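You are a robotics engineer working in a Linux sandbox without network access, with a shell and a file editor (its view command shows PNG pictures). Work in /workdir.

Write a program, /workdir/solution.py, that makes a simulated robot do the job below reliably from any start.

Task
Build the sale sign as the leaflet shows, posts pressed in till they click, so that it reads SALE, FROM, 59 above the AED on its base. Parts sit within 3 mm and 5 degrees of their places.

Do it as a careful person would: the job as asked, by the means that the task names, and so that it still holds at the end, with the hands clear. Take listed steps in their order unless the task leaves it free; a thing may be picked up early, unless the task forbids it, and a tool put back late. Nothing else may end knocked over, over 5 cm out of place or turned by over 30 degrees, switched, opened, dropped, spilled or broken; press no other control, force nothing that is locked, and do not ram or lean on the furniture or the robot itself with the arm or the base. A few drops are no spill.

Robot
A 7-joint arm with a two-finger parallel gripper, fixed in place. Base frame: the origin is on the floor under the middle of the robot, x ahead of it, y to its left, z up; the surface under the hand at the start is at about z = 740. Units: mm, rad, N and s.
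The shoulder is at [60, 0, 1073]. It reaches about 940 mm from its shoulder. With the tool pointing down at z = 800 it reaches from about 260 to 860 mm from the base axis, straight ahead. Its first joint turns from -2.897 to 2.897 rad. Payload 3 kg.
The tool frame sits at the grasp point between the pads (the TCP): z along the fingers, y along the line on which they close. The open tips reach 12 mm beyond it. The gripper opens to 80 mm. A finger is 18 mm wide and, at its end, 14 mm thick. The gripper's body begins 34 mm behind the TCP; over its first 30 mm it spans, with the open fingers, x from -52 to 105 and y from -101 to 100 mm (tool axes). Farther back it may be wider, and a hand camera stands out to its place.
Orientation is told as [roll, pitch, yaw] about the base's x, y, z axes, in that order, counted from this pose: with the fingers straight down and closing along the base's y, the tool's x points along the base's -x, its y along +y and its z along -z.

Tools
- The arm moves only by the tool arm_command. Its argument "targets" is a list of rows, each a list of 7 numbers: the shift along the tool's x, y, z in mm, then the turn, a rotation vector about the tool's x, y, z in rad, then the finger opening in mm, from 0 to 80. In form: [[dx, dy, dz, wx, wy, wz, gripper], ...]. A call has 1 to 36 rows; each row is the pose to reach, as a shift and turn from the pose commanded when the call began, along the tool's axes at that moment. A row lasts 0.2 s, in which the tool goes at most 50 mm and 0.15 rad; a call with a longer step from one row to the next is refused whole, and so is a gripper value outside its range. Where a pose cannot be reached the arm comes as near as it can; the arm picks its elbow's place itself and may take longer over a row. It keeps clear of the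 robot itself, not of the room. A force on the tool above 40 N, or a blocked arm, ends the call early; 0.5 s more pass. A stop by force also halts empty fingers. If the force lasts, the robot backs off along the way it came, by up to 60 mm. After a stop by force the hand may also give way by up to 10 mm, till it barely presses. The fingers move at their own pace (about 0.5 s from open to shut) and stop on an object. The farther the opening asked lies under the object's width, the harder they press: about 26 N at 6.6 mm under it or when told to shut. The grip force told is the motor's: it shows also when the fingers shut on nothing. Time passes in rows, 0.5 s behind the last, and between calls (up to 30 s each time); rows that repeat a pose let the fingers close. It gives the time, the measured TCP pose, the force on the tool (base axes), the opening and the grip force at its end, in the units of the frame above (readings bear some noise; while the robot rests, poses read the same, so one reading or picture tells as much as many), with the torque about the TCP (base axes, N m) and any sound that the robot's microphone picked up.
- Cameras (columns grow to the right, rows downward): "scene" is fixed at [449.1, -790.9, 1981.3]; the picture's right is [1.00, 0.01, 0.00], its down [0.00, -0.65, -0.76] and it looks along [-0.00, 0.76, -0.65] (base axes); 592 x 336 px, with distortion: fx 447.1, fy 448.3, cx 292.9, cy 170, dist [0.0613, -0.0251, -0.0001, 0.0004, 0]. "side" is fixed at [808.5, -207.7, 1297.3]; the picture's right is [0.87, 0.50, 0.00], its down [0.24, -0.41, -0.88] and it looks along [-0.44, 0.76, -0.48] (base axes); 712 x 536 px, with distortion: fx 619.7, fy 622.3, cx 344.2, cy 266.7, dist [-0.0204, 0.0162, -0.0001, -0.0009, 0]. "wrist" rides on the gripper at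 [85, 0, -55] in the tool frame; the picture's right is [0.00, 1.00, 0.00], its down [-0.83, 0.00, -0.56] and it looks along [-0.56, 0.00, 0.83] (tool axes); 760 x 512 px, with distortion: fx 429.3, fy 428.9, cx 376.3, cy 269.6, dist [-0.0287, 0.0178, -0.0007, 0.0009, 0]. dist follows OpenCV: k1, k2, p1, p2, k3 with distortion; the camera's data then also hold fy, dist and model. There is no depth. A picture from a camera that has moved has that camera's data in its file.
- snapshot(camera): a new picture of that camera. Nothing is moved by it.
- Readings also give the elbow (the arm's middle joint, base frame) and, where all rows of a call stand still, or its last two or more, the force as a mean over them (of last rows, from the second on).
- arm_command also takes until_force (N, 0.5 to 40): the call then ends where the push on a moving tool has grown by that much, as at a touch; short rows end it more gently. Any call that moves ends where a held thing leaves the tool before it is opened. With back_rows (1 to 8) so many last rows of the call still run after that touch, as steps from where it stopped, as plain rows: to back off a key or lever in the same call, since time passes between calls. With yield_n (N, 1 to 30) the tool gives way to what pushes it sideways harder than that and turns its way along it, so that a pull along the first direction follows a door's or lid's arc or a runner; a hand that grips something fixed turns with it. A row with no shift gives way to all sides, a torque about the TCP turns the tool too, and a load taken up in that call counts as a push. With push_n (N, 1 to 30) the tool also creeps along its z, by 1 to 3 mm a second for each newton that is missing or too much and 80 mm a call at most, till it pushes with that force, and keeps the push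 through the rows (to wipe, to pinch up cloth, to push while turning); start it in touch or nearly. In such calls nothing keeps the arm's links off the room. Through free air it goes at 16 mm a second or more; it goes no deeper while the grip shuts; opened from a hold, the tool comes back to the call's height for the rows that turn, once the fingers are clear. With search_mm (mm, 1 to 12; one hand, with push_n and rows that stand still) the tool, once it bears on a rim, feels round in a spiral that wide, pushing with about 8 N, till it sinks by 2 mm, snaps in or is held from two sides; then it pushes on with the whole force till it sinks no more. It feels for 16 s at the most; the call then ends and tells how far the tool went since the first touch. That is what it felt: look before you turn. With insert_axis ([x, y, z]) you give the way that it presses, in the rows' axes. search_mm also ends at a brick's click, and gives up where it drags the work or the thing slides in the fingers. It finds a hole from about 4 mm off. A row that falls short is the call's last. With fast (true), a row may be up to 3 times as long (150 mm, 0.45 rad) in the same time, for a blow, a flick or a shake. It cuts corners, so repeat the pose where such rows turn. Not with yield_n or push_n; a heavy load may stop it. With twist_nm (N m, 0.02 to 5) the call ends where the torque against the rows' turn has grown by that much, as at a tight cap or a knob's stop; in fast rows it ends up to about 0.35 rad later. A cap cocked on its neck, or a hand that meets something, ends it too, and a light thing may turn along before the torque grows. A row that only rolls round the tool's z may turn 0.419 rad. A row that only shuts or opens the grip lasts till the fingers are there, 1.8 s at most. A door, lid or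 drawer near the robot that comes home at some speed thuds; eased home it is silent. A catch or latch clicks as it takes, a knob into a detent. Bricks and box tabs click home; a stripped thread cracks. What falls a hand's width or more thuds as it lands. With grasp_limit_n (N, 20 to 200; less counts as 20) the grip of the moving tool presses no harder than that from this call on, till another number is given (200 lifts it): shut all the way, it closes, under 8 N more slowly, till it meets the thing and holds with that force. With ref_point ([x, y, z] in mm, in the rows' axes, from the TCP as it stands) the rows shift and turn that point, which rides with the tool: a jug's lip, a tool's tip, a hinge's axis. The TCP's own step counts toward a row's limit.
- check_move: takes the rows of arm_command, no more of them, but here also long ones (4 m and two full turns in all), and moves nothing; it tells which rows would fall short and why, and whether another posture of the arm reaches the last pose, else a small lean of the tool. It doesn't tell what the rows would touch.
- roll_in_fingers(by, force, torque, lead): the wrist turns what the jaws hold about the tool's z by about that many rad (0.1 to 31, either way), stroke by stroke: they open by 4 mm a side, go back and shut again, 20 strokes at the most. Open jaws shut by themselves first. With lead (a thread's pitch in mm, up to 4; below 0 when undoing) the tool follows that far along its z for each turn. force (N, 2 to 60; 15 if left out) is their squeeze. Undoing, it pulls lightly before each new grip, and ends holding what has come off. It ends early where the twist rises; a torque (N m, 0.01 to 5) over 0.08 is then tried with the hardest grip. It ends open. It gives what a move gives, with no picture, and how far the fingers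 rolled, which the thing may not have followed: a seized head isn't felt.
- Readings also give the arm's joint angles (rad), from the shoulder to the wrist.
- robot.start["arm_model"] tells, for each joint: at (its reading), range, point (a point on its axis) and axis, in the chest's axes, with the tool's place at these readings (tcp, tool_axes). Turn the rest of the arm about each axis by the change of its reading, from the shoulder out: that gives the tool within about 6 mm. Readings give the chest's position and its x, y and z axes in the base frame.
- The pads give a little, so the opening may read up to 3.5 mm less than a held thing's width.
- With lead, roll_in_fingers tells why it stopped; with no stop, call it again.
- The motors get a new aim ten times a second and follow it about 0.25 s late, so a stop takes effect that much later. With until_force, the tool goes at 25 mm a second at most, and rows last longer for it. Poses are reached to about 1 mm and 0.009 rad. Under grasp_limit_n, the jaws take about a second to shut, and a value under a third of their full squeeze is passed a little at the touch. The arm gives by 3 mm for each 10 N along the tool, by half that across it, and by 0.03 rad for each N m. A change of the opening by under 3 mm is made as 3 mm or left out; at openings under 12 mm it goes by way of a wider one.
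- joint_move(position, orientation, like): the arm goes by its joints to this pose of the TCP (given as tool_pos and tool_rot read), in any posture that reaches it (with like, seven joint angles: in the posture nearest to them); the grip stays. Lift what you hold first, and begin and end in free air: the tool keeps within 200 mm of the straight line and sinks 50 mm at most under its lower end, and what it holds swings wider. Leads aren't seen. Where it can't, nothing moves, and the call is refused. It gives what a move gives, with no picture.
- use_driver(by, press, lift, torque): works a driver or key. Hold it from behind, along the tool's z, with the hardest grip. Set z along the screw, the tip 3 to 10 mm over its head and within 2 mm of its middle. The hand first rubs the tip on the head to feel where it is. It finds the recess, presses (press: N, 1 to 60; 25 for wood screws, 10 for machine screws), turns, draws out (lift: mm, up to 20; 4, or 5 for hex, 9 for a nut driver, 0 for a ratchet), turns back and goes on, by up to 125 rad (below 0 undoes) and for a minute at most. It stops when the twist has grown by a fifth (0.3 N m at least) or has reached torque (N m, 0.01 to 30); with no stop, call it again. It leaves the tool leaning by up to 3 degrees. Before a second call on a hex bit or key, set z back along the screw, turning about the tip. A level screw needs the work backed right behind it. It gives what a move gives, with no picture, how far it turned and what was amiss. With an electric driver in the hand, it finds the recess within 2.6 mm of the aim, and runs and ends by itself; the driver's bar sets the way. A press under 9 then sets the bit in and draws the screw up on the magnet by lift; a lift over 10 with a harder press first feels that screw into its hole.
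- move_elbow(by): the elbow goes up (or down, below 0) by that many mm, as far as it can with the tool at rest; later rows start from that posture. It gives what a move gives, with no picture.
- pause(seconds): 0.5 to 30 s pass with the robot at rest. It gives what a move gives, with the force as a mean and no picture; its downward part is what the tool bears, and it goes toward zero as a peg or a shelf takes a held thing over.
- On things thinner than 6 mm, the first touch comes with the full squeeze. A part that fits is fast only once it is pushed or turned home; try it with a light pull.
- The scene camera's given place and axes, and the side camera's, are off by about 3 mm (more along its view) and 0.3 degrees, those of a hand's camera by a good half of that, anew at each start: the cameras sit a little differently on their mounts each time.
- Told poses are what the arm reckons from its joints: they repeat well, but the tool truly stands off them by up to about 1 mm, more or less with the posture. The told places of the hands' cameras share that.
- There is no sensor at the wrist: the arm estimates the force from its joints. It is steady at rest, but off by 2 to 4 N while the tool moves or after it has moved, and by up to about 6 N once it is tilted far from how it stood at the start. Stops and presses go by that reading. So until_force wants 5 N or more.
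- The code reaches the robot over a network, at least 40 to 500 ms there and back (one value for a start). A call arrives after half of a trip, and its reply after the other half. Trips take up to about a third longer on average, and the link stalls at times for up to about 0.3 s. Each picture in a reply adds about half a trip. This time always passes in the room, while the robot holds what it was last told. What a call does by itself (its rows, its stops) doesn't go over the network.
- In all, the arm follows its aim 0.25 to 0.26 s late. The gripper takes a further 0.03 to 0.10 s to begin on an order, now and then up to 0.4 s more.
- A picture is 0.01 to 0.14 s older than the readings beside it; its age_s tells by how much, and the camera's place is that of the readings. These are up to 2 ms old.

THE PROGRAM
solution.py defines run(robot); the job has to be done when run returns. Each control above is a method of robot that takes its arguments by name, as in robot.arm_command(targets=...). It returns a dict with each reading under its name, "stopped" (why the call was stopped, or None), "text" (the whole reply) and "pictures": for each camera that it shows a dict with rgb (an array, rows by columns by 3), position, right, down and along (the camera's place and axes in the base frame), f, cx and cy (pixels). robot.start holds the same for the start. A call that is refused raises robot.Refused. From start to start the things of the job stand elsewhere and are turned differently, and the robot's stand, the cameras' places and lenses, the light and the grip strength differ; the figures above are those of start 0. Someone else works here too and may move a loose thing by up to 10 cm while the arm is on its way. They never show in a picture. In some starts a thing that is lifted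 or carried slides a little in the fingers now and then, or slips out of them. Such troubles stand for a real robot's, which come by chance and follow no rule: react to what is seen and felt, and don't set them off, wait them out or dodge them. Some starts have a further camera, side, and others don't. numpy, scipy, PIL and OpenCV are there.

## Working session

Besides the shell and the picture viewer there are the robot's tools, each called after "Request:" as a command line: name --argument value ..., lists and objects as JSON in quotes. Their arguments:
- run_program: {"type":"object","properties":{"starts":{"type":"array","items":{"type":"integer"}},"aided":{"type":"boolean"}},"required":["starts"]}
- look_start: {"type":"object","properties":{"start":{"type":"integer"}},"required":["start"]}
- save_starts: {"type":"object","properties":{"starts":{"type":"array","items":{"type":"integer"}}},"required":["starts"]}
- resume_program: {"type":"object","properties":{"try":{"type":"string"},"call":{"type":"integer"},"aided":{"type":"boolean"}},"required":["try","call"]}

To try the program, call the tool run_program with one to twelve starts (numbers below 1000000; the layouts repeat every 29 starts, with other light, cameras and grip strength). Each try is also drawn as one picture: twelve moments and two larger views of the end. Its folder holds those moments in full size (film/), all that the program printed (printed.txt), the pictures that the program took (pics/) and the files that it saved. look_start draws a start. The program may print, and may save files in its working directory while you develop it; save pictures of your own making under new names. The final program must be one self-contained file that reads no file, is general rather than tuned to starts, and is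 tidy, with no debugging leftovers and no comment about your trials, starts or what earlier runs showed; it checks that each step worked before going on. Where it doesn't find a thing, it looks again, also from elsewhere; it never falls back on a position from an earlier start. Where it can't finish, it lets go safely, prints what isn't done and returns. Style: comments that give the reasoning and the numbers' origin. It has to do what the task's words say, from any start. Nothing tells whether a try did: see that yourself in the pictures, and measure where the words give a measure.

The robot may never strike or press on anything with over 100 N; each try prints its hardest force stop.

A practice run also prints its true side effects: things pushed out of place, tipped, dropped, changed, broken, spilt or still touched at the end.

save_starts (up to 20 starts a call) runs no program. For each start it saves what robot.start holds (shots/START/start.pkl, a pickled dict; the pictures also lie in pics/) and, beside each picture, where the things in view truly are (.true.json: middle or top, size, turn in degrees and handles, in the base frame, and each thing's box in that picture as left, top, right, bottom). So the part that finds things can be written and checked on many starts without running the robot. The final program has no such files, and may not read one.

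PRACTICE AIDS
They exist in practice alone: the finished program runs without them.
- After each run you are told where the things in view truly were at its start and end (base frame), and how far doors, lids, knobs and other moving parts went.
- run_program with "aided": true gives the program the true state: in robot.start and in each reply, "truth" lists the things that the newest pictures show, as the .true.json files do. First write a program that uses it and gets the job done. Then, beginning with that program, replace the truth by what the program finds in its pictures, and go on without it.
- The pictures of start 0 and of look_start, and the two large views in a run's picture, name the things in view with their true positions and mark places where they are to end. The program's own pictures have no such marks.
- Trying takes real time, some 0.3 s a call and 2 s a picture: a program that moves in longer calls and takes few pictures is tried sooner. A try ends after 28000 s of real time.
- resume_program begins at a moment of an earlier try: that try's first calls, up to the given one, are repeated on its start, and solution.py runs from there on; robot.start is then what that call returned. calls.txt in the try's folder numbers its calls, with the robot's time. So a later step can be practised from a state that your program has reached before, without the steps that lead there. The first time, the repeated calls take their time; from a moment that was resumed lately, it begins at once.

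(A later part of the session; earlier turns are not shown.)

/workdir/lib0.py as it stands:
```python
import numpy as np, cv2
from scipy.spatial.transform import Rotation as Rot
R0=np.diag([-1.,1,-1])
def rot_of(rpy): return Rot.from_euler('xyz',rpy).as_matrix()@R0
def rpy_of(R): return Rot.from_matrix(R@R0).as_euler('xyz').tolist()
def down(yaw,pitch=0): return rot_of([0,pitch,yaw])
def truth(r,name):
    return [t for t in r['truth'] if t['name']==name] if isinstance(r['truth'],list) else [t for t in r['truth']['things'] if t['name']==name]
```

View /workdir/v/a2.png

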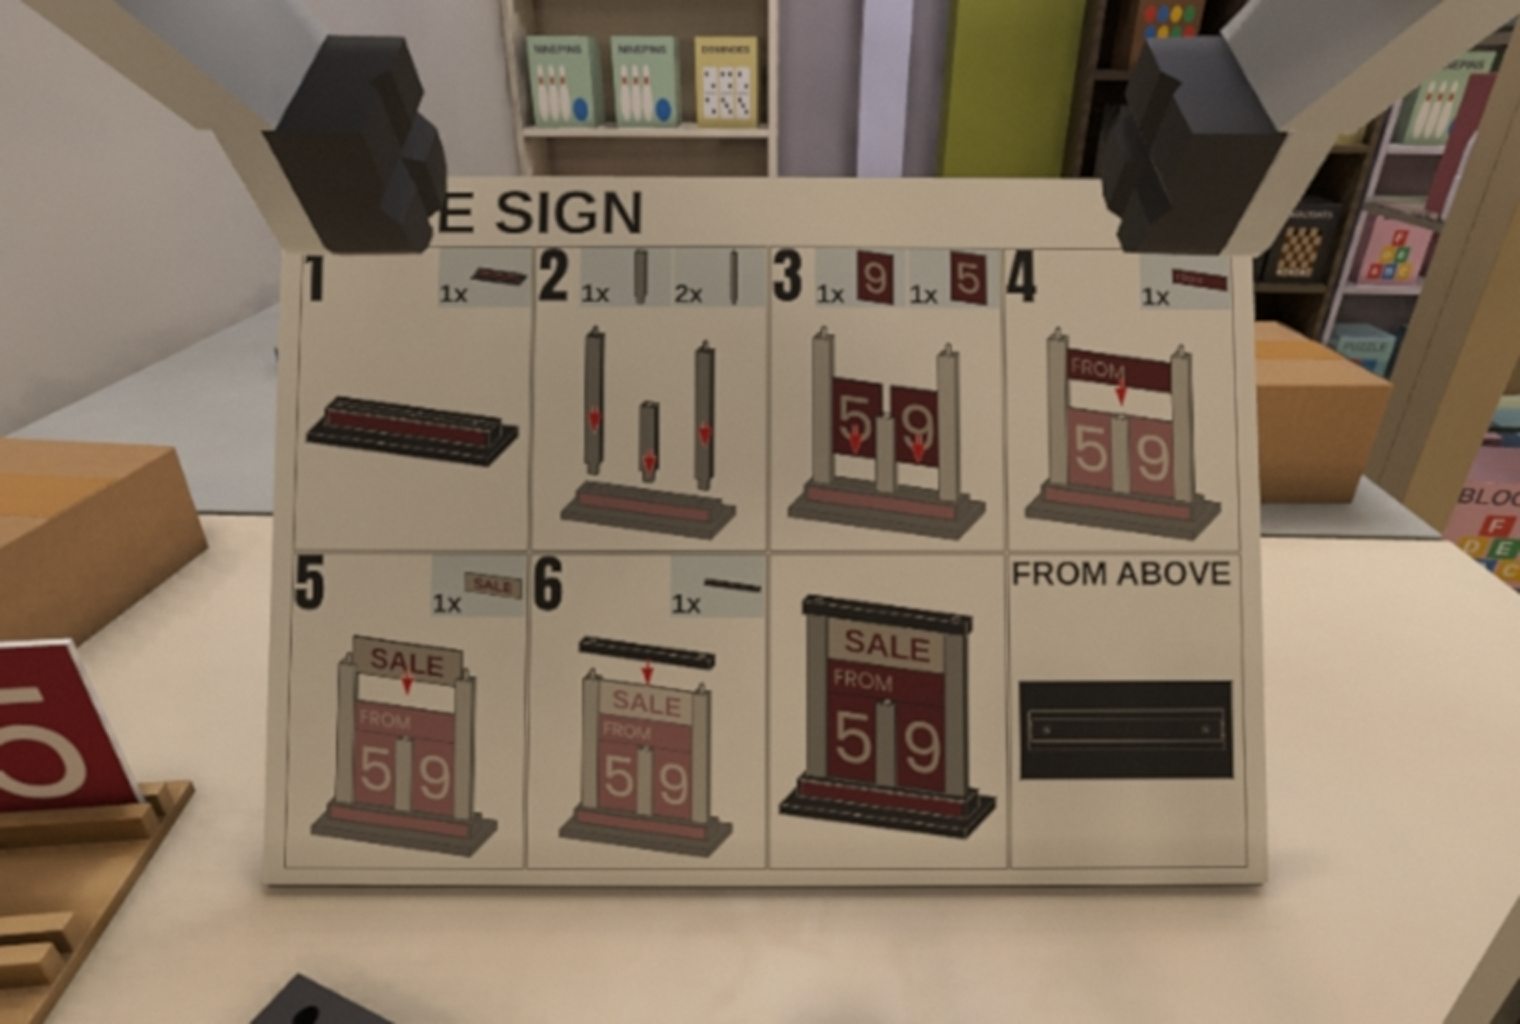

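View /workdir/v/a4.png

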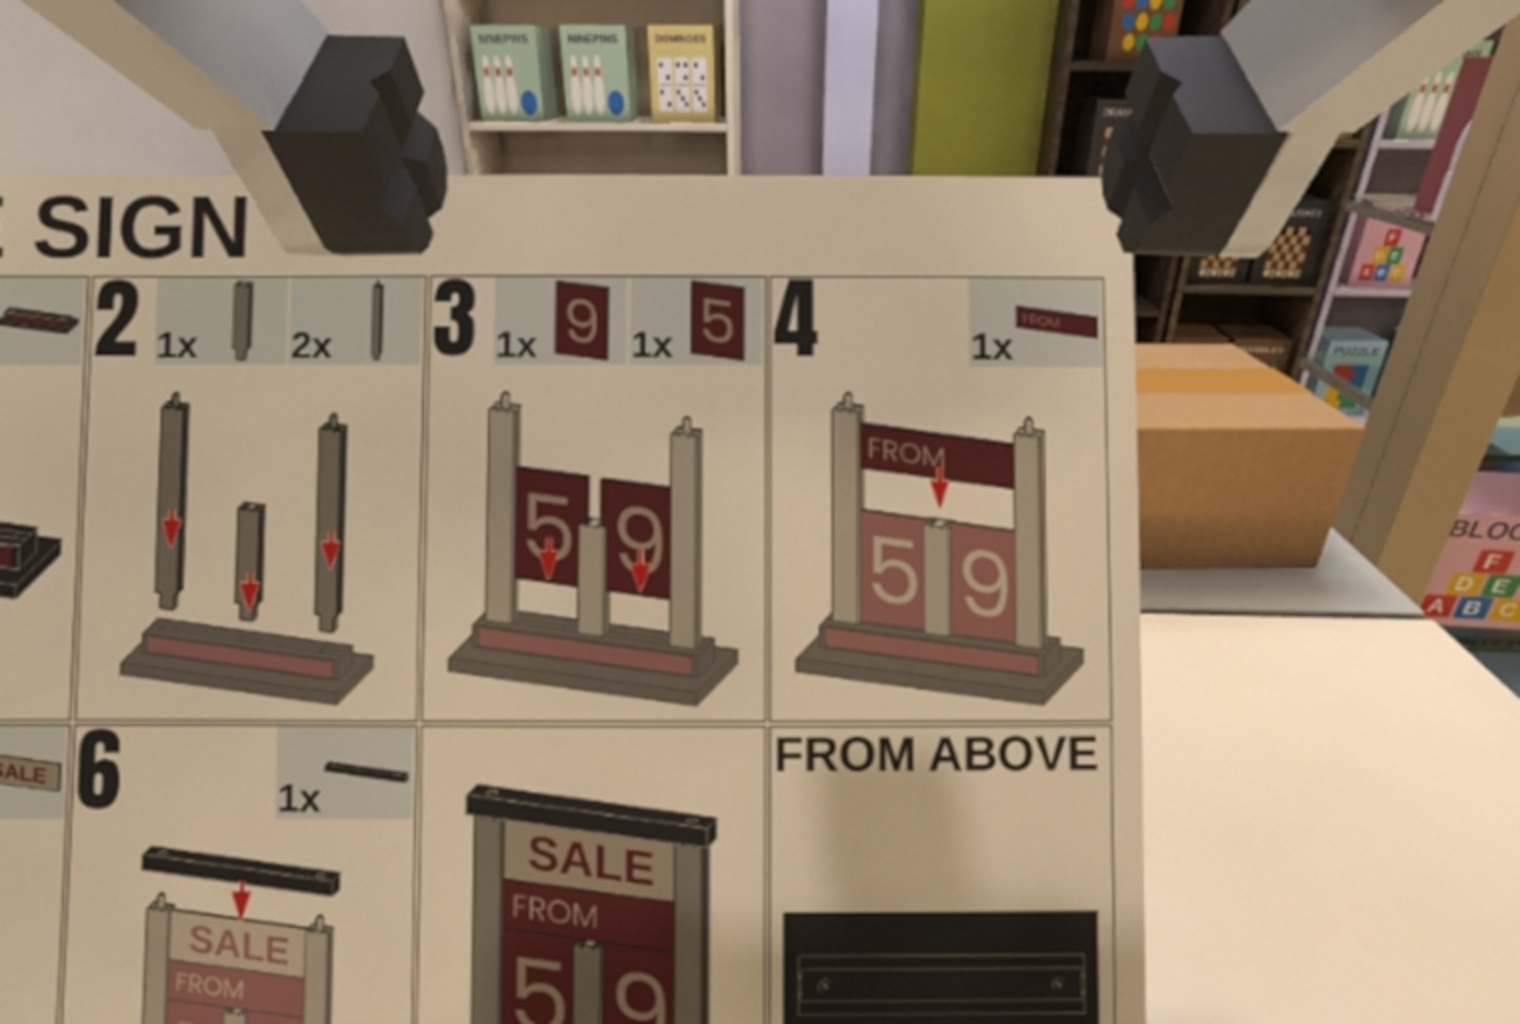

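View /workdir/v/a7.png

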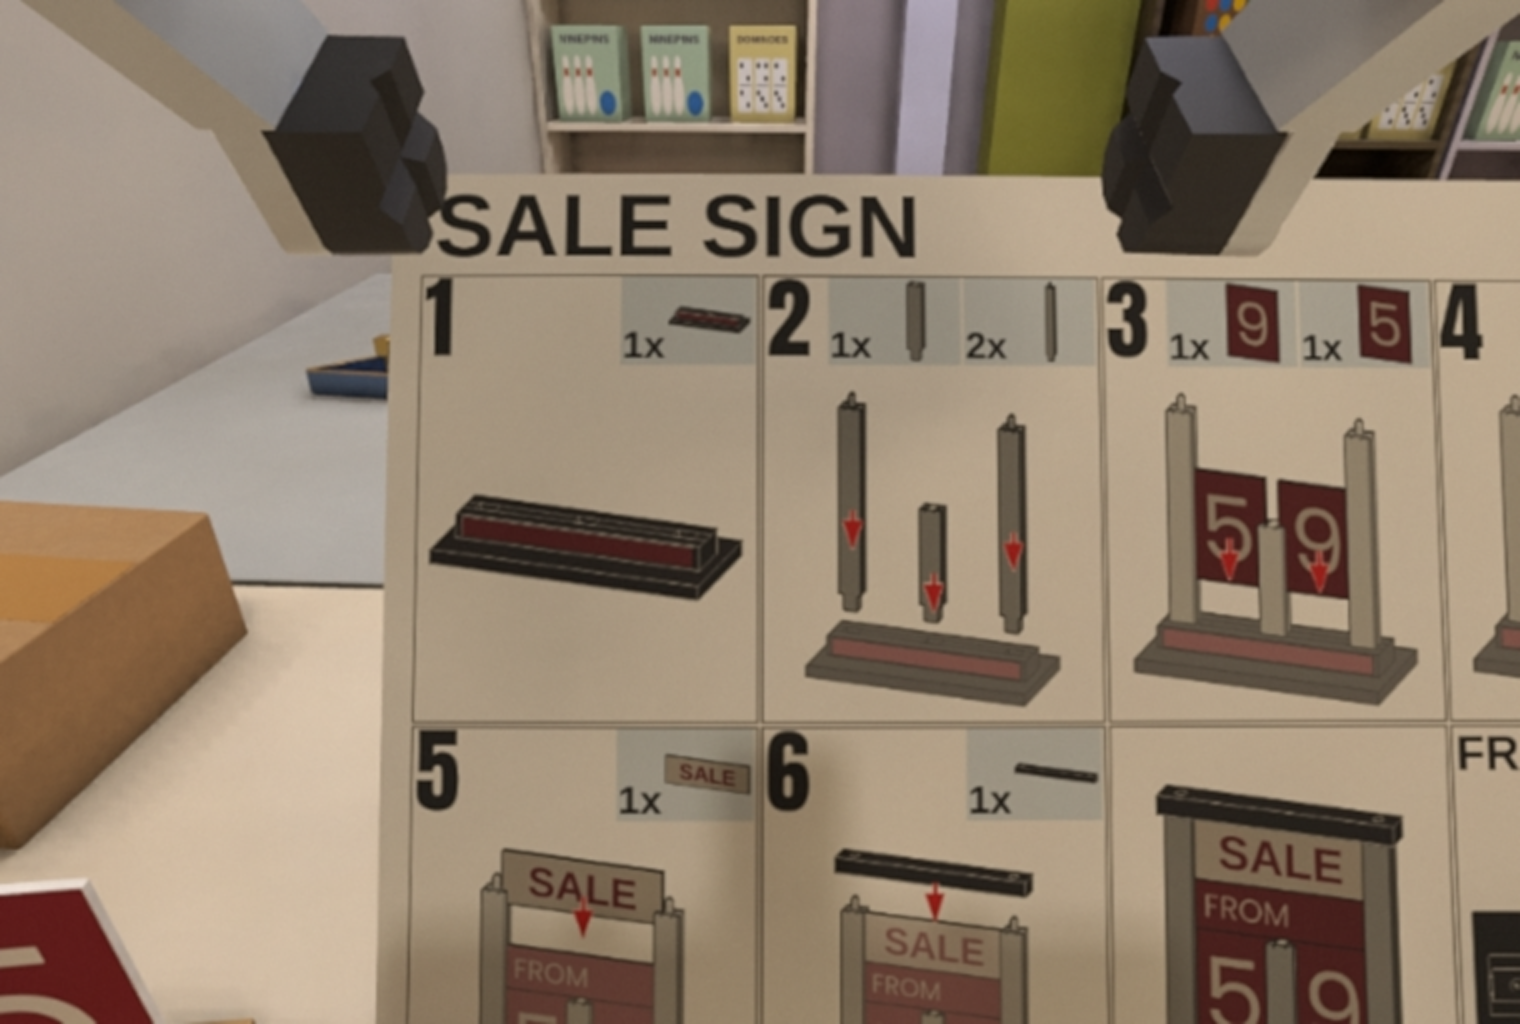

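View /workdir/v/a12.png

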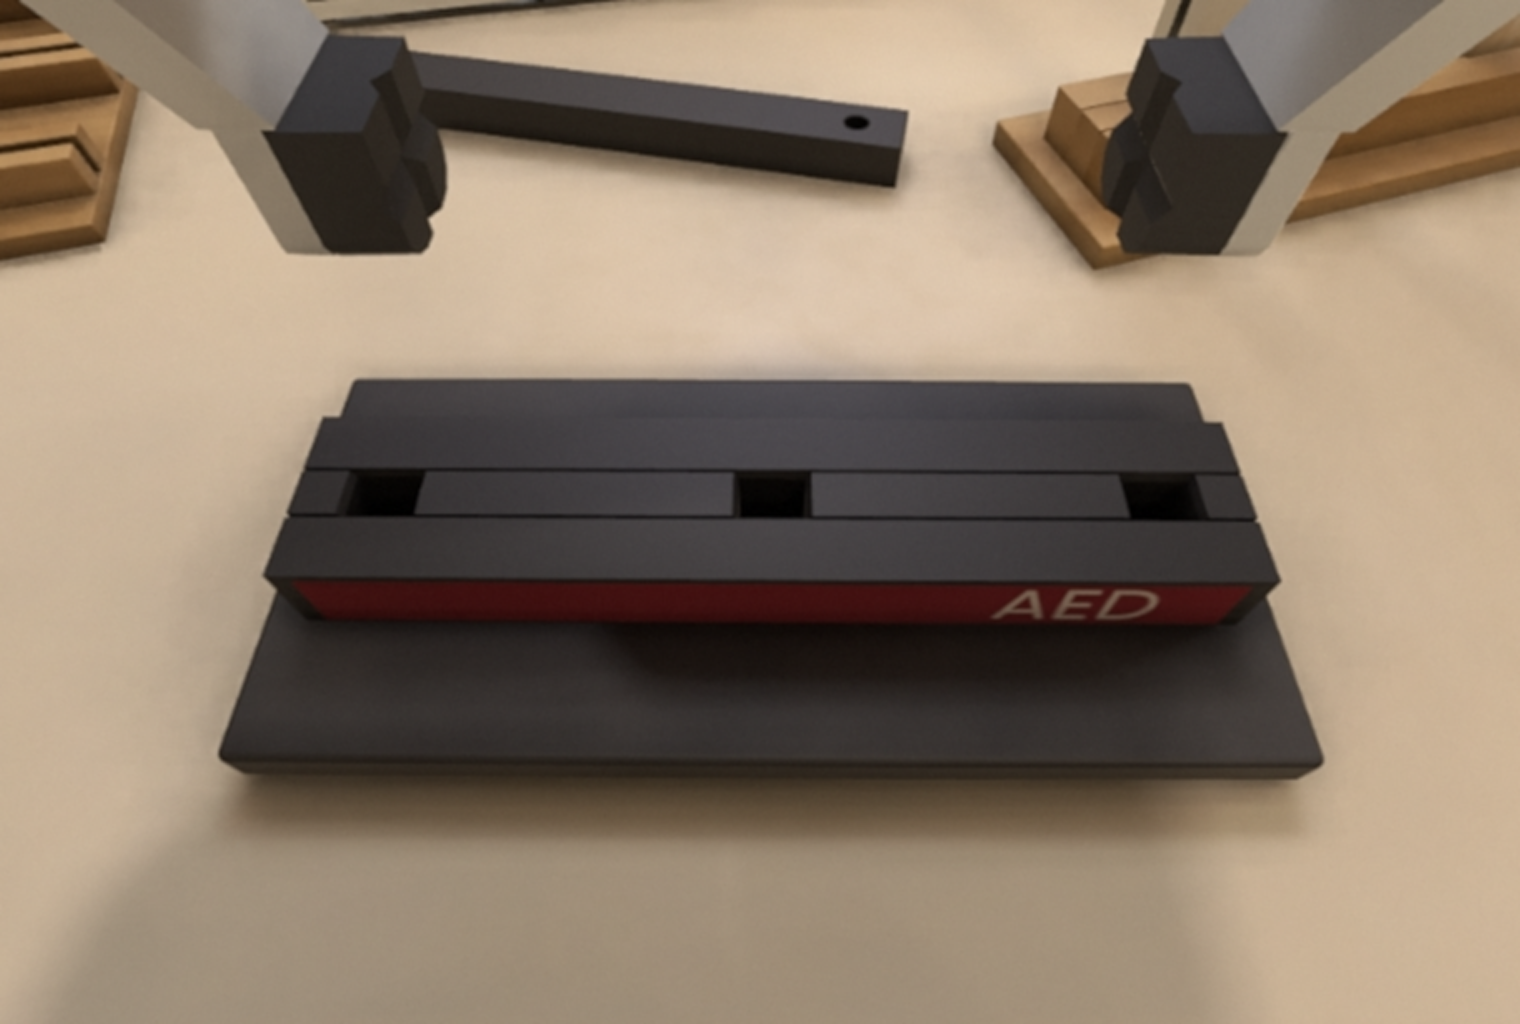

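View /workdir/v/a14.png

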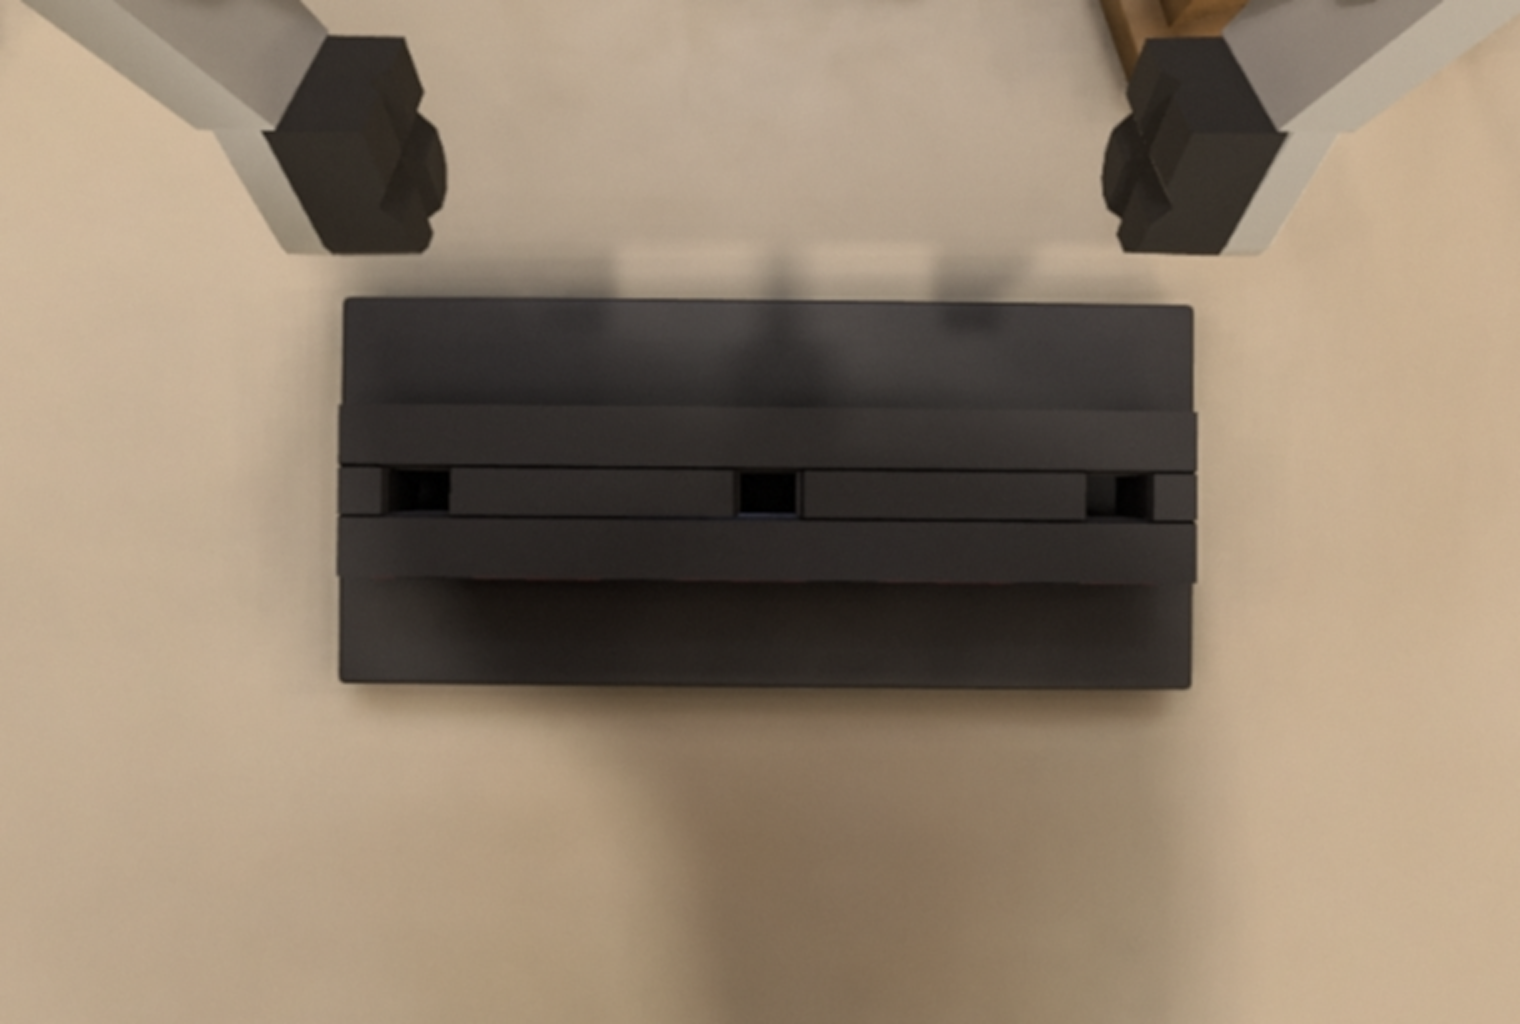

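View /workdir/v/a21.png

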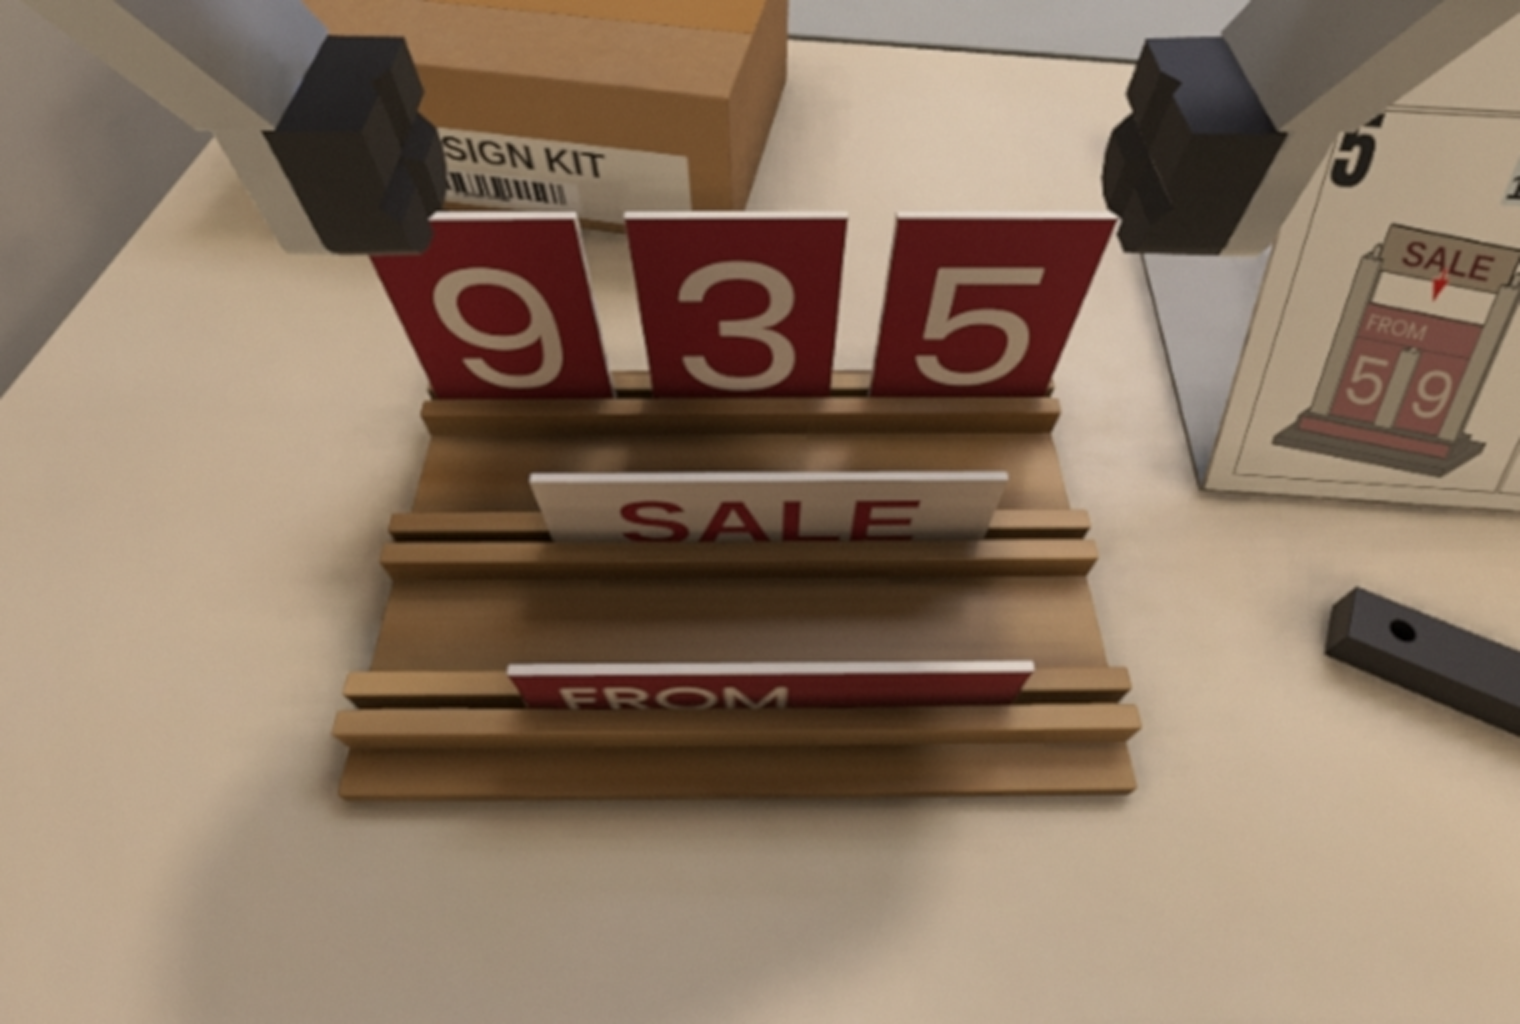

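View /workdir/v/a32.png

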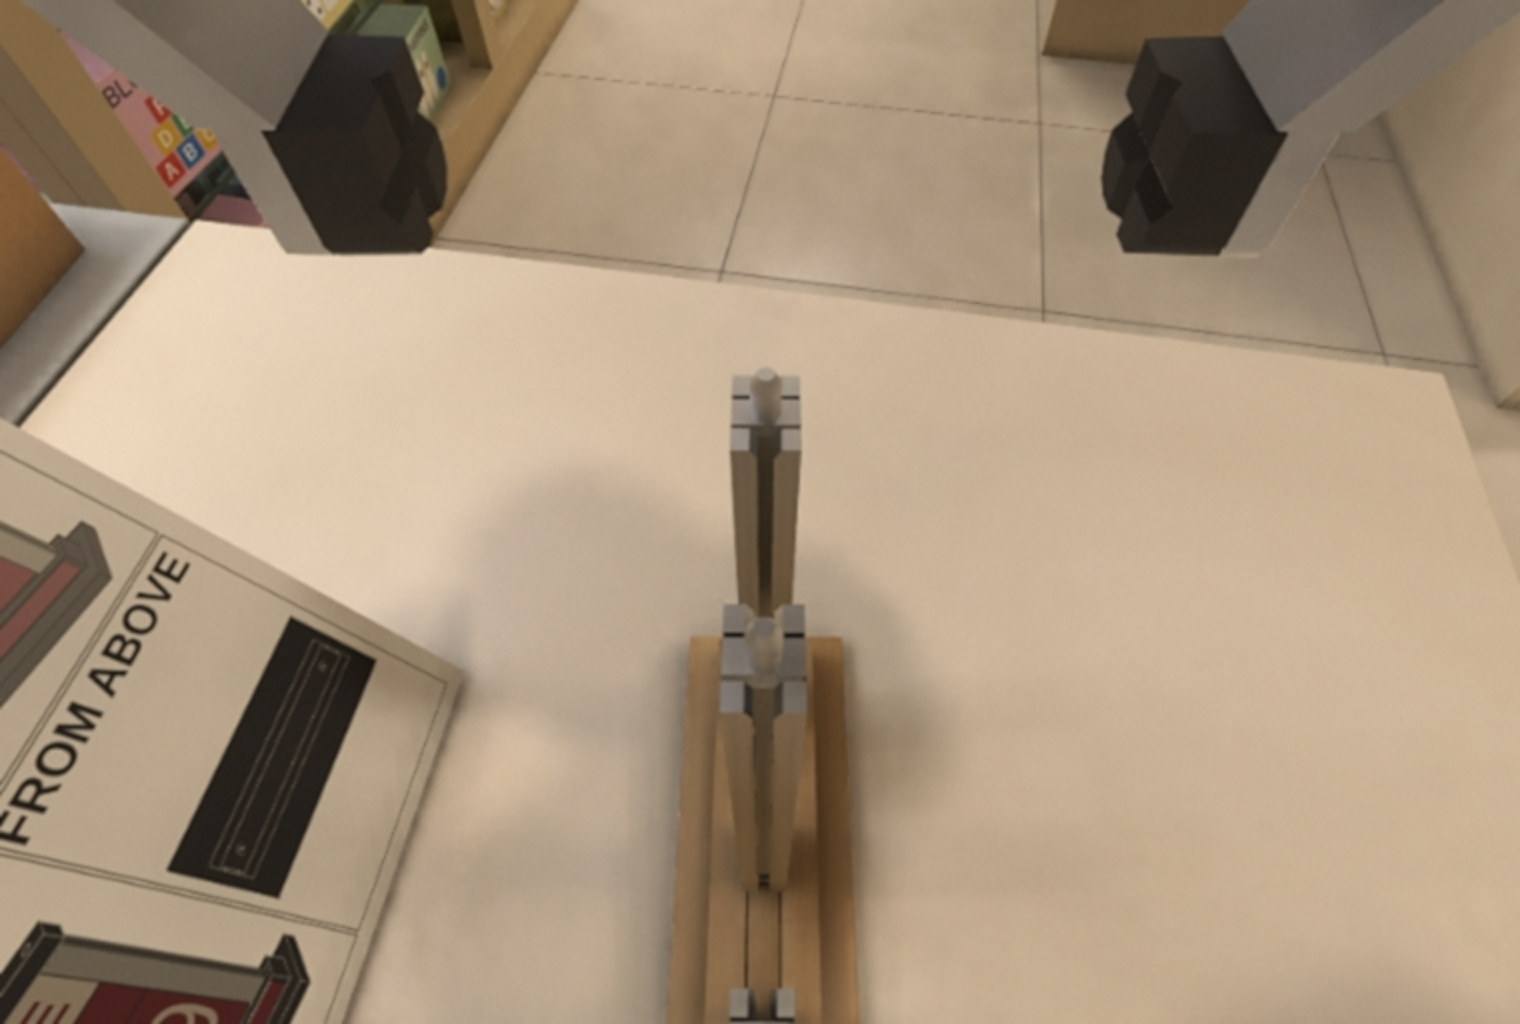

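```bash
cd /workdir; cat > chk.py <<'EOF'
import pickle,json,glob
from lib0 import *
np.set_printoptions(precision=2,suppress=True,linewidth=200)
crops=[]
for s in range(40):
    d=pickle.load(open(f'shots/{s}/start.pkl','rb'))
    w=d['pictures']['wrist']; R=rot_of(d['tool_rot'])
    am=d['arm_model']; Rm=np.array(am['tool_axes']).T
    th={}
    for f in glob.glob(f'shots/{s}/pics/*.true.json'):
        for t in json.load(open(f))['things']:
            th.setdefault(t['name'],{})[tuple(t['centre'])]=t
    out=''
    for n in ['number nine card','number five card','long post','black top bar','sign base']:
        for c,t in th.get(n,{}).items():
            p=np.array(c[:2])-[60,0]; y=np.radians(t['yaw'])
            out+=f" | {n[-9:]} r{np.hypot(*p):.0f} v{p@[-np.sin(y),np.cos(y)]:.0f} q7 {(np.arctan2(p[1],p[0])-y+3.65)%(2*np.pi)-3.65:.1f}"
    print(s,R.T@(w['position']-d['tool_pos']),np.round(R.T@w['along']*100,1),w['f'],w['cx'],w['cy'], out if s<29 else '')
    crops.append(w['rgb'][370:512,110:230,::-1])
cv2.imwrite('v/fing.png',np.vstack([np.hstack(crops[i:i+10]) for i in range(0,40,10)]))
EOF
python3 chk.py
```

```text
0 [ 85.8  -0.4 -54.4] [-56.2   0.1  82.7] 429.3 376.3 269.6  | nine card r869 v847 q7 1.8 | five card r846 v845 q7 1.6 | long post r682 v538 q7 0.9 | long post r720 v538 q7 0.8 | k top bar r437 v326 q7 0.8 | sign base r505 v77 q7 0.2
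1 [ 85.5  -0.9 -54.5] [-56.1  -0.2  82.8] 429.3 376.3 269.6  | nine card r792 v792 q7 1.6 | five card r808 v792 q7 1.4 | long post r711 v702 q7 1.7 | long post r703 v701 q7 1.6 | k top bar r742 v-708 q7 -1.3 | sign base r538 v-331 q7 -2.5
2 [ 85.9   0.1 -54.5] [-56.3   0.   82.6] 429.3 376.3 269.6  | nine card r851 v765 q7 2.0 | five card r790 v764 q7 1.8 | long post r719 v694 q7 1.8 | long post r706 v694 q7 1.7 | k top bar r879 v-853 q7 -1.8 | sign base r559 v407 q7 2.3
3 [ 85.7   0.4 -54.5] [-56.1  -0.   82.8] 429.3 376.3 269.6  | nine card r861 v779 q7 2.0 | five card r804 v779 q7 1.8 | long post r762 v760 q7 1.5 | long post r769 v760 q7 1.4 | k top bar r574 v522 q7 1.1 | sign base r716 v116 q7 0.2
4 [ 86.3    0.67 -54.7 ] [-56.2  -0.1  82.7] 429.3 376.3 269.6  | nine card r690 v677 q7 1.8 | five card r676 v675 q7 1.5 | long post r767 v707 q7 1.2 | long post r792 v706 q7 1.1 | k top bar r550 v550 q7 1.6 | sign base r670 v-660 q7 -1.7
5 [ 84.78   0.6  -54.84] [-56.3  -0.1  82.6] 429.3 376.3 269.6  | nine card r756 v541 q7 2.3 | five card r648 v540 q7 2.2 | long post r575 v549 q7 1.9 | long post r561 v549 q7 1.8 | k top bar r795 v-526 q7 -0.7 | sign base r593 v-55 q7 -3.0
6 [ 85.91  -0.43 -54.43] [-56.2  -0.1  82.7] 429.3 376.3 269.6  | nine card r783 v765 q7 1.8 | five card r766 v766 q7 1.6 | long post r761 v725 q7 1.3 | long post r781 v725 q7 1.2 | k top bar r511 v-321 q7 -0.7 | sign base r516 v166 q7 -3.5
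7 [ 85.8   -0.33 -54.4 ] [-56.3  -0.   82.7] 429.3 376.3 269.6  | nine card r743 v742 q7 1.6 | five card r754 v742 q7 1.4 | long post r771 v570 q7 0.8 | long post r812 v569 q7 0.8 | k top bar r669 v636 q7 1.3 | sign base r540 v67 q7 -3.3
8 [ 84.5   0.4 -54.4] [-56.3  -0.   82.7] 429.3 376.3 269.6  | nine card r849 v755 q7 2.0 | five card r786 v755 q7 1.9 | long post r707 v698 q7 1.4 | long post r719 v697 q7 1.3 | k top bar r780 v765 q7 1.8 | sign base r611 v-506 q7 -1.0
9 [ 85.1    1.02 -54.6 ] [-56.2  -0.   82.7] 429.3 376.3 269.6  | nine card r868 v810 q7 1.9 | five card r823 v810 q7 1.7 | long post r670 v584 q7 1.1 | long post r700 v583 q7 1.0 | k top bar r676 v627 q7 2.0 | sign base r492 v488 q7 1.7
10 [ 85.1  -0.7 -54.4] [-56.2  -0.   82.7] 429.3 376.3 269.6  | nine card r803 v566 q7 2.4 | five card r694 v567 q7 2.2 | long post r724 v695 q7 1.3 | long post r743 v695 q7 1.2 | k top bar r541 v-540 q7 -1.5 | sign base r554 v-172 q7 -2.8
11 [ 84.3   0.3 -54.5] [-56.2   0.   82.7] 429.3 376.3 269.6  | nine card r753 v626 q7 2.2 | five card r673 v626 q7 1.9 | long post r657 v575 q7 1.1 | long post r689 v575 q7 1.0 | k top bar r527 v-514 q7 -1.8 | sign base r679 v-298 q7 -0.5
12 [ 84.3   -0.74 -54.6 ] [-56.2  -0.1  82.7] 429.3 376.3 269.6  | nine card r826 v567 q7 2.4 | five card r711 v567 q7 2.2 | long post r679 v487 q7 0.8 | long post r723 v488 q7 0.7 | k top bar r526 v520 q7 1.4 | sign base r608 v276 q7 0.5
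13 [ 84.59   0.81 -54.27] [-56.2  -0.1  82.7] 429.3 376.3 269.6  | nine card r868 v603 q7 2.4 | five card r754 v603 q7 2.2 | long post r726 v716 q7 1.7 | long post r718 v716 q7 1.6 | k top bar r849 v-839 q7 -1.4 | sign base r553 v544 q7 1.8
14 [ 85.8   0.3 -54.6] [-56.1  -0.1  82.8] 429.3 376.3 269.6  | nine card r807 v601 q7 2.3 | five card r704 v601 q7 2.1 | long post r698 v532 q7 0.9 | long post r738 v531 q7 0.8 | k top bar r798 v-753 q7 -1.2 | sign base r582 v-13 q7 -3.1
15 [ 85.61  -0.9  -54.73] [-56.4   0.   82.6] 429.3 376.3 269.6  | nine card r656 v640 q7 1.8 | five card r639 v639 q7 1.5 | long post r754 v573 q7 0.9 | long post r795 v573 q7 0.8 | k top bar r520 v16 q7 0.0 | sign base r622 v399 q7 2.4
16 [ 85.1  -0.6 -54.6] [-56.2  -0.1  82.7] 429.3 376.3 269.6  | nine card r866 v485 q7 2.5 | five card r731 v484 q7 2.4 | long post r772 v712 q7 1.2 | long post r798 v712 q7 1.1 | k top bar r575 v213 q7 0.4 | sign base r684 v154 q7 0.2
17 [ 85.4    0.89 -54.3 ] [-56.2  -0.   82.7] 429.3 376.3 269.6  | nine card r819 v759 q7 2.0 | five card r769 v757 q7 1.8 | long post r786 v639 q7 0.9 | long post r822 v638 q7 0.9 | k top bar r406 v-321 q7 -0.9 | sign base r617 v-350 q7 -0.6
18 [ 85.79   0.   -54.27] [-56.1   0.1  82.8] 429.3 376.3 269.6  | nine card r766 v671 q7 2.1 | five card r699 v670 q7 1.9 | long post r791 v723 q7 1.2 | long post r817 v723 q7 1.1 | k top bar r512 v486 q7 1.9 | sign base r654 v532 q7 0.9
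19 [ 86.     0.26 -54.2 ] [-56.2   0.3  82.7] 429.3 376.3 269.6  | nine card r847 v695 q7 2.2 | five card r764 v697 q7 2.0 | long post r741 v716 q7 1.8 | long post r728 v716 q7 1.8 | k top bar r579 v-569 q7 -1.8 | sign base r781 v771 q7 1.7
20 [ 85.49   0.68 -54.67] [-56.2   0.1  82.7] 429.3 376.3 269.6  | nine card r793 v678 q7 2.1 | five card r720 v678 q7 1.9 | long post r576 v572 q7 1.7 | long post r572 v572 q7 1.6 | k top bar r714 v692 q7 1.3 | sign base r455 v206 q7 0.5
21 [ 85.7  -0.3 -54.6] [-56.2  -0.1  82.7] 429.3 376.3 269.6  | nine card r892 v677 q7 2.3 | five card r793 v678 q7 2.1 | long post r706 v700 q7 1.4 | long post r718 v701 q7 1.4 | k top bar r513 v-264 q7 -2.6 | sign base r710 v168 q7 -3.4
22 [ 85.8   0.8 -54.3] [-56.1  -0.   82.8] 429.3 376.3 269.6  | nine card r791 v756 q7 1.9 | five card r757 v755 q7 1.7 | long post r723 v721 q7 1.6 | long post r721 v721 q7 1.5 | k top bar r455 v414 q7 2.0 | sign base r717 v-441 q7 -2.5
23 [ 84.5  -1.1 -54.4] [-56.4  -0.   82.6] 429.3 376.3 269.6  | nine card r777 v308 q7 -3.5 | five card r625 v308 q7 2.6 | long post r676 v659 q7 1.3 | long post r693 v659 q7 1.3 | k top bar r422 v-422 q7 -1.6 | sign base r528 v528 q7 1.6
24 [ 85.     0.48 -54.7 ] [-56.4  -0.   82.6] 429.3 376.3 269.6  | nine card r848 v575 q7 2.4 | five card r733 v576 q7 2.2 | long post r661 v413 q7 0.7 | long post r709 v413 q7 0.6 | k top bar r792 v-792 q7 -1.6 | sign base r663 v-623 q7 -1.2
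25 [ 85.29  -0.57 -54.87] [-56.2  -0.   82.7] 429.3 376.3 269.6  | nine card r764 v626 q7 2.2 | five card r682 v626 q7 2.0 | long post r643 v632 q7 1.8 | long post r635 v632 q7 1.7 | k top bar r451 v451 q7 1.6 | sign base r482 v332 q7 0.8
26 [ 85.8  -0.4 -54.5] [-56.1   0.   82.8] 429.3 376.3 269.6  | nine card r771 v336 q7 -3.6 | five card r622 v336 q7 2.6 | long post r673 v673 q7 1.6 | long post r676 v673 q7 1.5 | k top bar r418 v394 q7 1.9 | sign base r688 v-178 q7 -2.9
27 [ 84.9   0.4 -54.3] [-56.2   0.   82.7] 429.3 376.3 269.6  | nine card r867 v508 q7 2.5 | five card r737 v508 q7 2.4 | long post r738 v738 q7 1.6 | long post r741 v738 q7 1.5 | k top bar r534 v-51 q7 -3.0 | sign base r569 v-294 q7 -2.6
28 [ 85.3   0.5 -54.5] [-56.2   0.2  82.7] 429.3 376.3 269.6  | nine card r756 v706 q7 1.9 | five card r715 v708 q7 1.7 | long post r646 v608 q7 1.2 | long post r669 v609 q7 1.1 | k top bar r513 v-157 q7 -2.8 | sign base r564 v101 q7 0.2
29 [ 84.2  -0.1 -54.3] [-56.3   0.2  82.6] 429.3 376.3 269.6 
30 [ 85.4  -0.6 -54.7] [-56.1   0.   82.8] 429.3 376.3 269.6 
31 [ 85.3  -1.1 -54.6] [-56.1   0.   82.8] 429.3 376.3 269.6 
32 [ 84.2   -0.61 -54.3 ] [-56.2   0.   82.7] 429.3 376.3 269.6 
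33 [ 84.7   0.6 -54.6] [-56.1   0.   82.8] 429.3 376.3 269.6 
34 [ 84.5  -0.4 -54.5] [-56.2   0.3  82.7] 429.3 376.3 269.6 
35 [ 85.8   -0.39 -54.5 ] [-56.3  -0.   82.7] 429.3 376.3 269.6 
36 [ 84.96  -0.7  -54.45] [-56.2   0.   82.7] 429.3 376.3 269.6 
37 [ 85.55   0.77 -54.41] [-56.2  -0.   82.7] 429.3 376.3 269.6 
38 [ 86.    -0.17 -54.5 ] [-56.1   0.   82.8] 429.3 376.3 269.6 
39 [ 84.    0.2 -54.6] [-56.3  -0.1  82.7] 429.3 376.3 269.6 
```

View /workdir/v/fing.png

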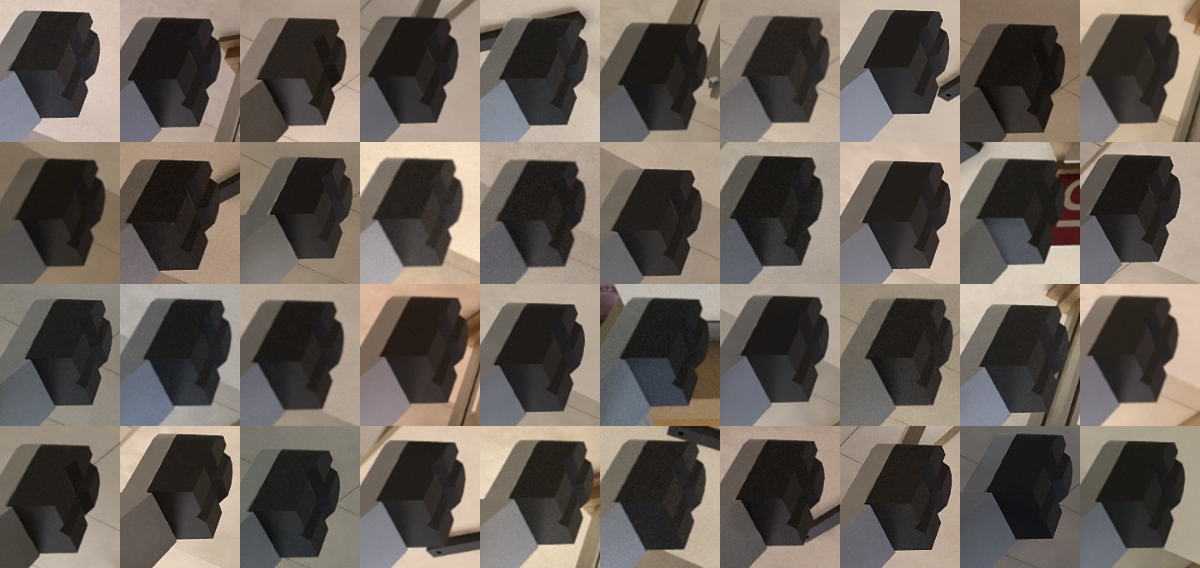

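```bash
cd /workdir; cat > chk2.py <<'EOF'
import re,json,glob,pickle
from lib0 import *
np.set_printoptions(precision=3,suppress=True,linewidth=200)
txt=open('runs/003_start9/printed.txt').read()
pos=[eval(x) for x in re.findall(r'tool_pos: (.*)',txt)]; rot=[eval(x) for x in re.findall(r'tool_rot: (.*)',txt)]
qs=[eval(x) for x in re.findall(r'joint angles: (.*)',txt)]
d=pickle.load(open('shots/9/start.pkl','rb')); am=d['arm_model']
def fk(q):
    R=np.eye(3); t=np.zeros(3)
    for i in range(7):
        Ri=Rot.from_rotvec(np.array(am['axis'][i])*(q[i]-am['at'][i])).as_matrix(); p=np.array(am['point'][i])
        t=t+R@(p-Ri@p); R=R@Ri
    return R@am['tcp']+t+[0,0,1073], R@np.array(am['tool_axes']).T
for f,p,r,q in zip(sorted(glob.glob('runs/003_start9/pics/*wrist.json'))[1:],pos,rot,qs):
    w=json.load(open(f)); R=rot_of(r)
    P,Rf=fk(q)
    print(R.T@(np.array(w['position'])-p), R.T@w['along'], R.T@w['right'], P-p, Rot.from_matrix(Rf.T@R).as_rotvec(), w['age_s'])
EOF
python3 chk2.py
```

```text
[ 84.594   0.82  -54.193] [-0.561 -0.     0.827] [-0.001  1.    -0.   ] [ 0.014  0.339 -0.471] [ 0.001 -0.002  0.001] 0.115
[ 84.438   0.632 -53.538] [-0.563 -0.     0.826] [-0.001  1.    -0.   ] [ 0.153  0.194 -0.299] [ 0.001  0.002 -0.002] 0.126
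[ 84.636   0.652 -54.328] [-0.562 -0.001  0.827] [-0.001  1.     0.   ] [-0.273  0.633  0.195] [0.    0.    0.001] 0.133
[ 84.74    0.953 -54.453] [-0.563 -0.     0.827] [0.    1.    0.001] [-0.33   0.244 -0.035] [-0.001  0.     0.   ] 0.11
[ 85.035   0.431 -54.299] [-0.564  0.001  0.826] [0.001 1.    0.   ] [-0.001 -0.533 -0.512] [-0.    -0.001  0.001] 0.111
[ 84.272   0.451 -55.162] [-0.564  0.     0.826] [0.001 1.    0.   ] [ 0.065  0.14  -0.275] [-0.001  0.002  0.002] 0.115
[ 85.697   0.329 -54.6  ] [-0.562  0.001  0.827] [ 0.001  1.    -0.   ] [-0.009 -0.727 -0.539] [-0.001  0.    -0.   ] 0.126
[ 84.623   1.077 -54.949] [-0.562  0.     0.827] [-0.  1. -0.] [ 0.034 -0.136 -0.146] [-0.    -0.001 -0.001] 0.11
[ 84.784   0.419 -53.861] [-0.565 -0.001  0.825] [-0.001  1.     0.001] [ 0.181 -0.279 -0.313] [-0.001 -0.    -0.001] 0.133
[ 85.846   0.626 -54.872] [-0.561  0.     0.828] [ 0.001  1.    -0.   ] [-0.471 -0.059 -0.143] [-0.001 -0.    -0.001] 0.117
[ 84.474   0.661 -54.931] [-0.563 -0.001  0.827] [-0.002  1.    -0.001] [0.814 0.057 0.092] [ 0.     0.    -0.003] 0.138
[ 83.973   0.688 -54.853] [-0.563  0.     0.826] [0.001 1.    0.   ] [0.492 0.237 0.132] [-0.001  0.002  0.001] 0.139
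[ 85.748   0.848 -54.57 ] [-0.562  0.     0.827] [0.001 1.    0.   ] [ 0.731 -0.892  1.133] [ 0.002  0.001 -0.002] 0.117
[ 84.423   0.6   -54.488] [-0.562 -0.001  0.827] [-0.001  1.    -0.   ] [-0.374  0.631 -0.095] [ 0.001 -0.    -0.   ] 0.117
```

```bash
cd /workdir; python3 -c "
import cv2,numpy as np
P='runs/003_start9/pics/'
def L(n,x0,y0,x1,y1,s): return cv2.resize(cv2.imread(P+f'{n:03d}_wrist.png')[::-1,::-1][y0:y1,x0:x1],None,fx=s,fy=s,interpolation=cv2.INTER_CUBIC)
a=L(32,340,170,430,370,5); b=L(29,130,200,430,400,5)
cv2.imwrite('v/z.png',np.hstack([a,b]))
"
```

```text
(no output)
```

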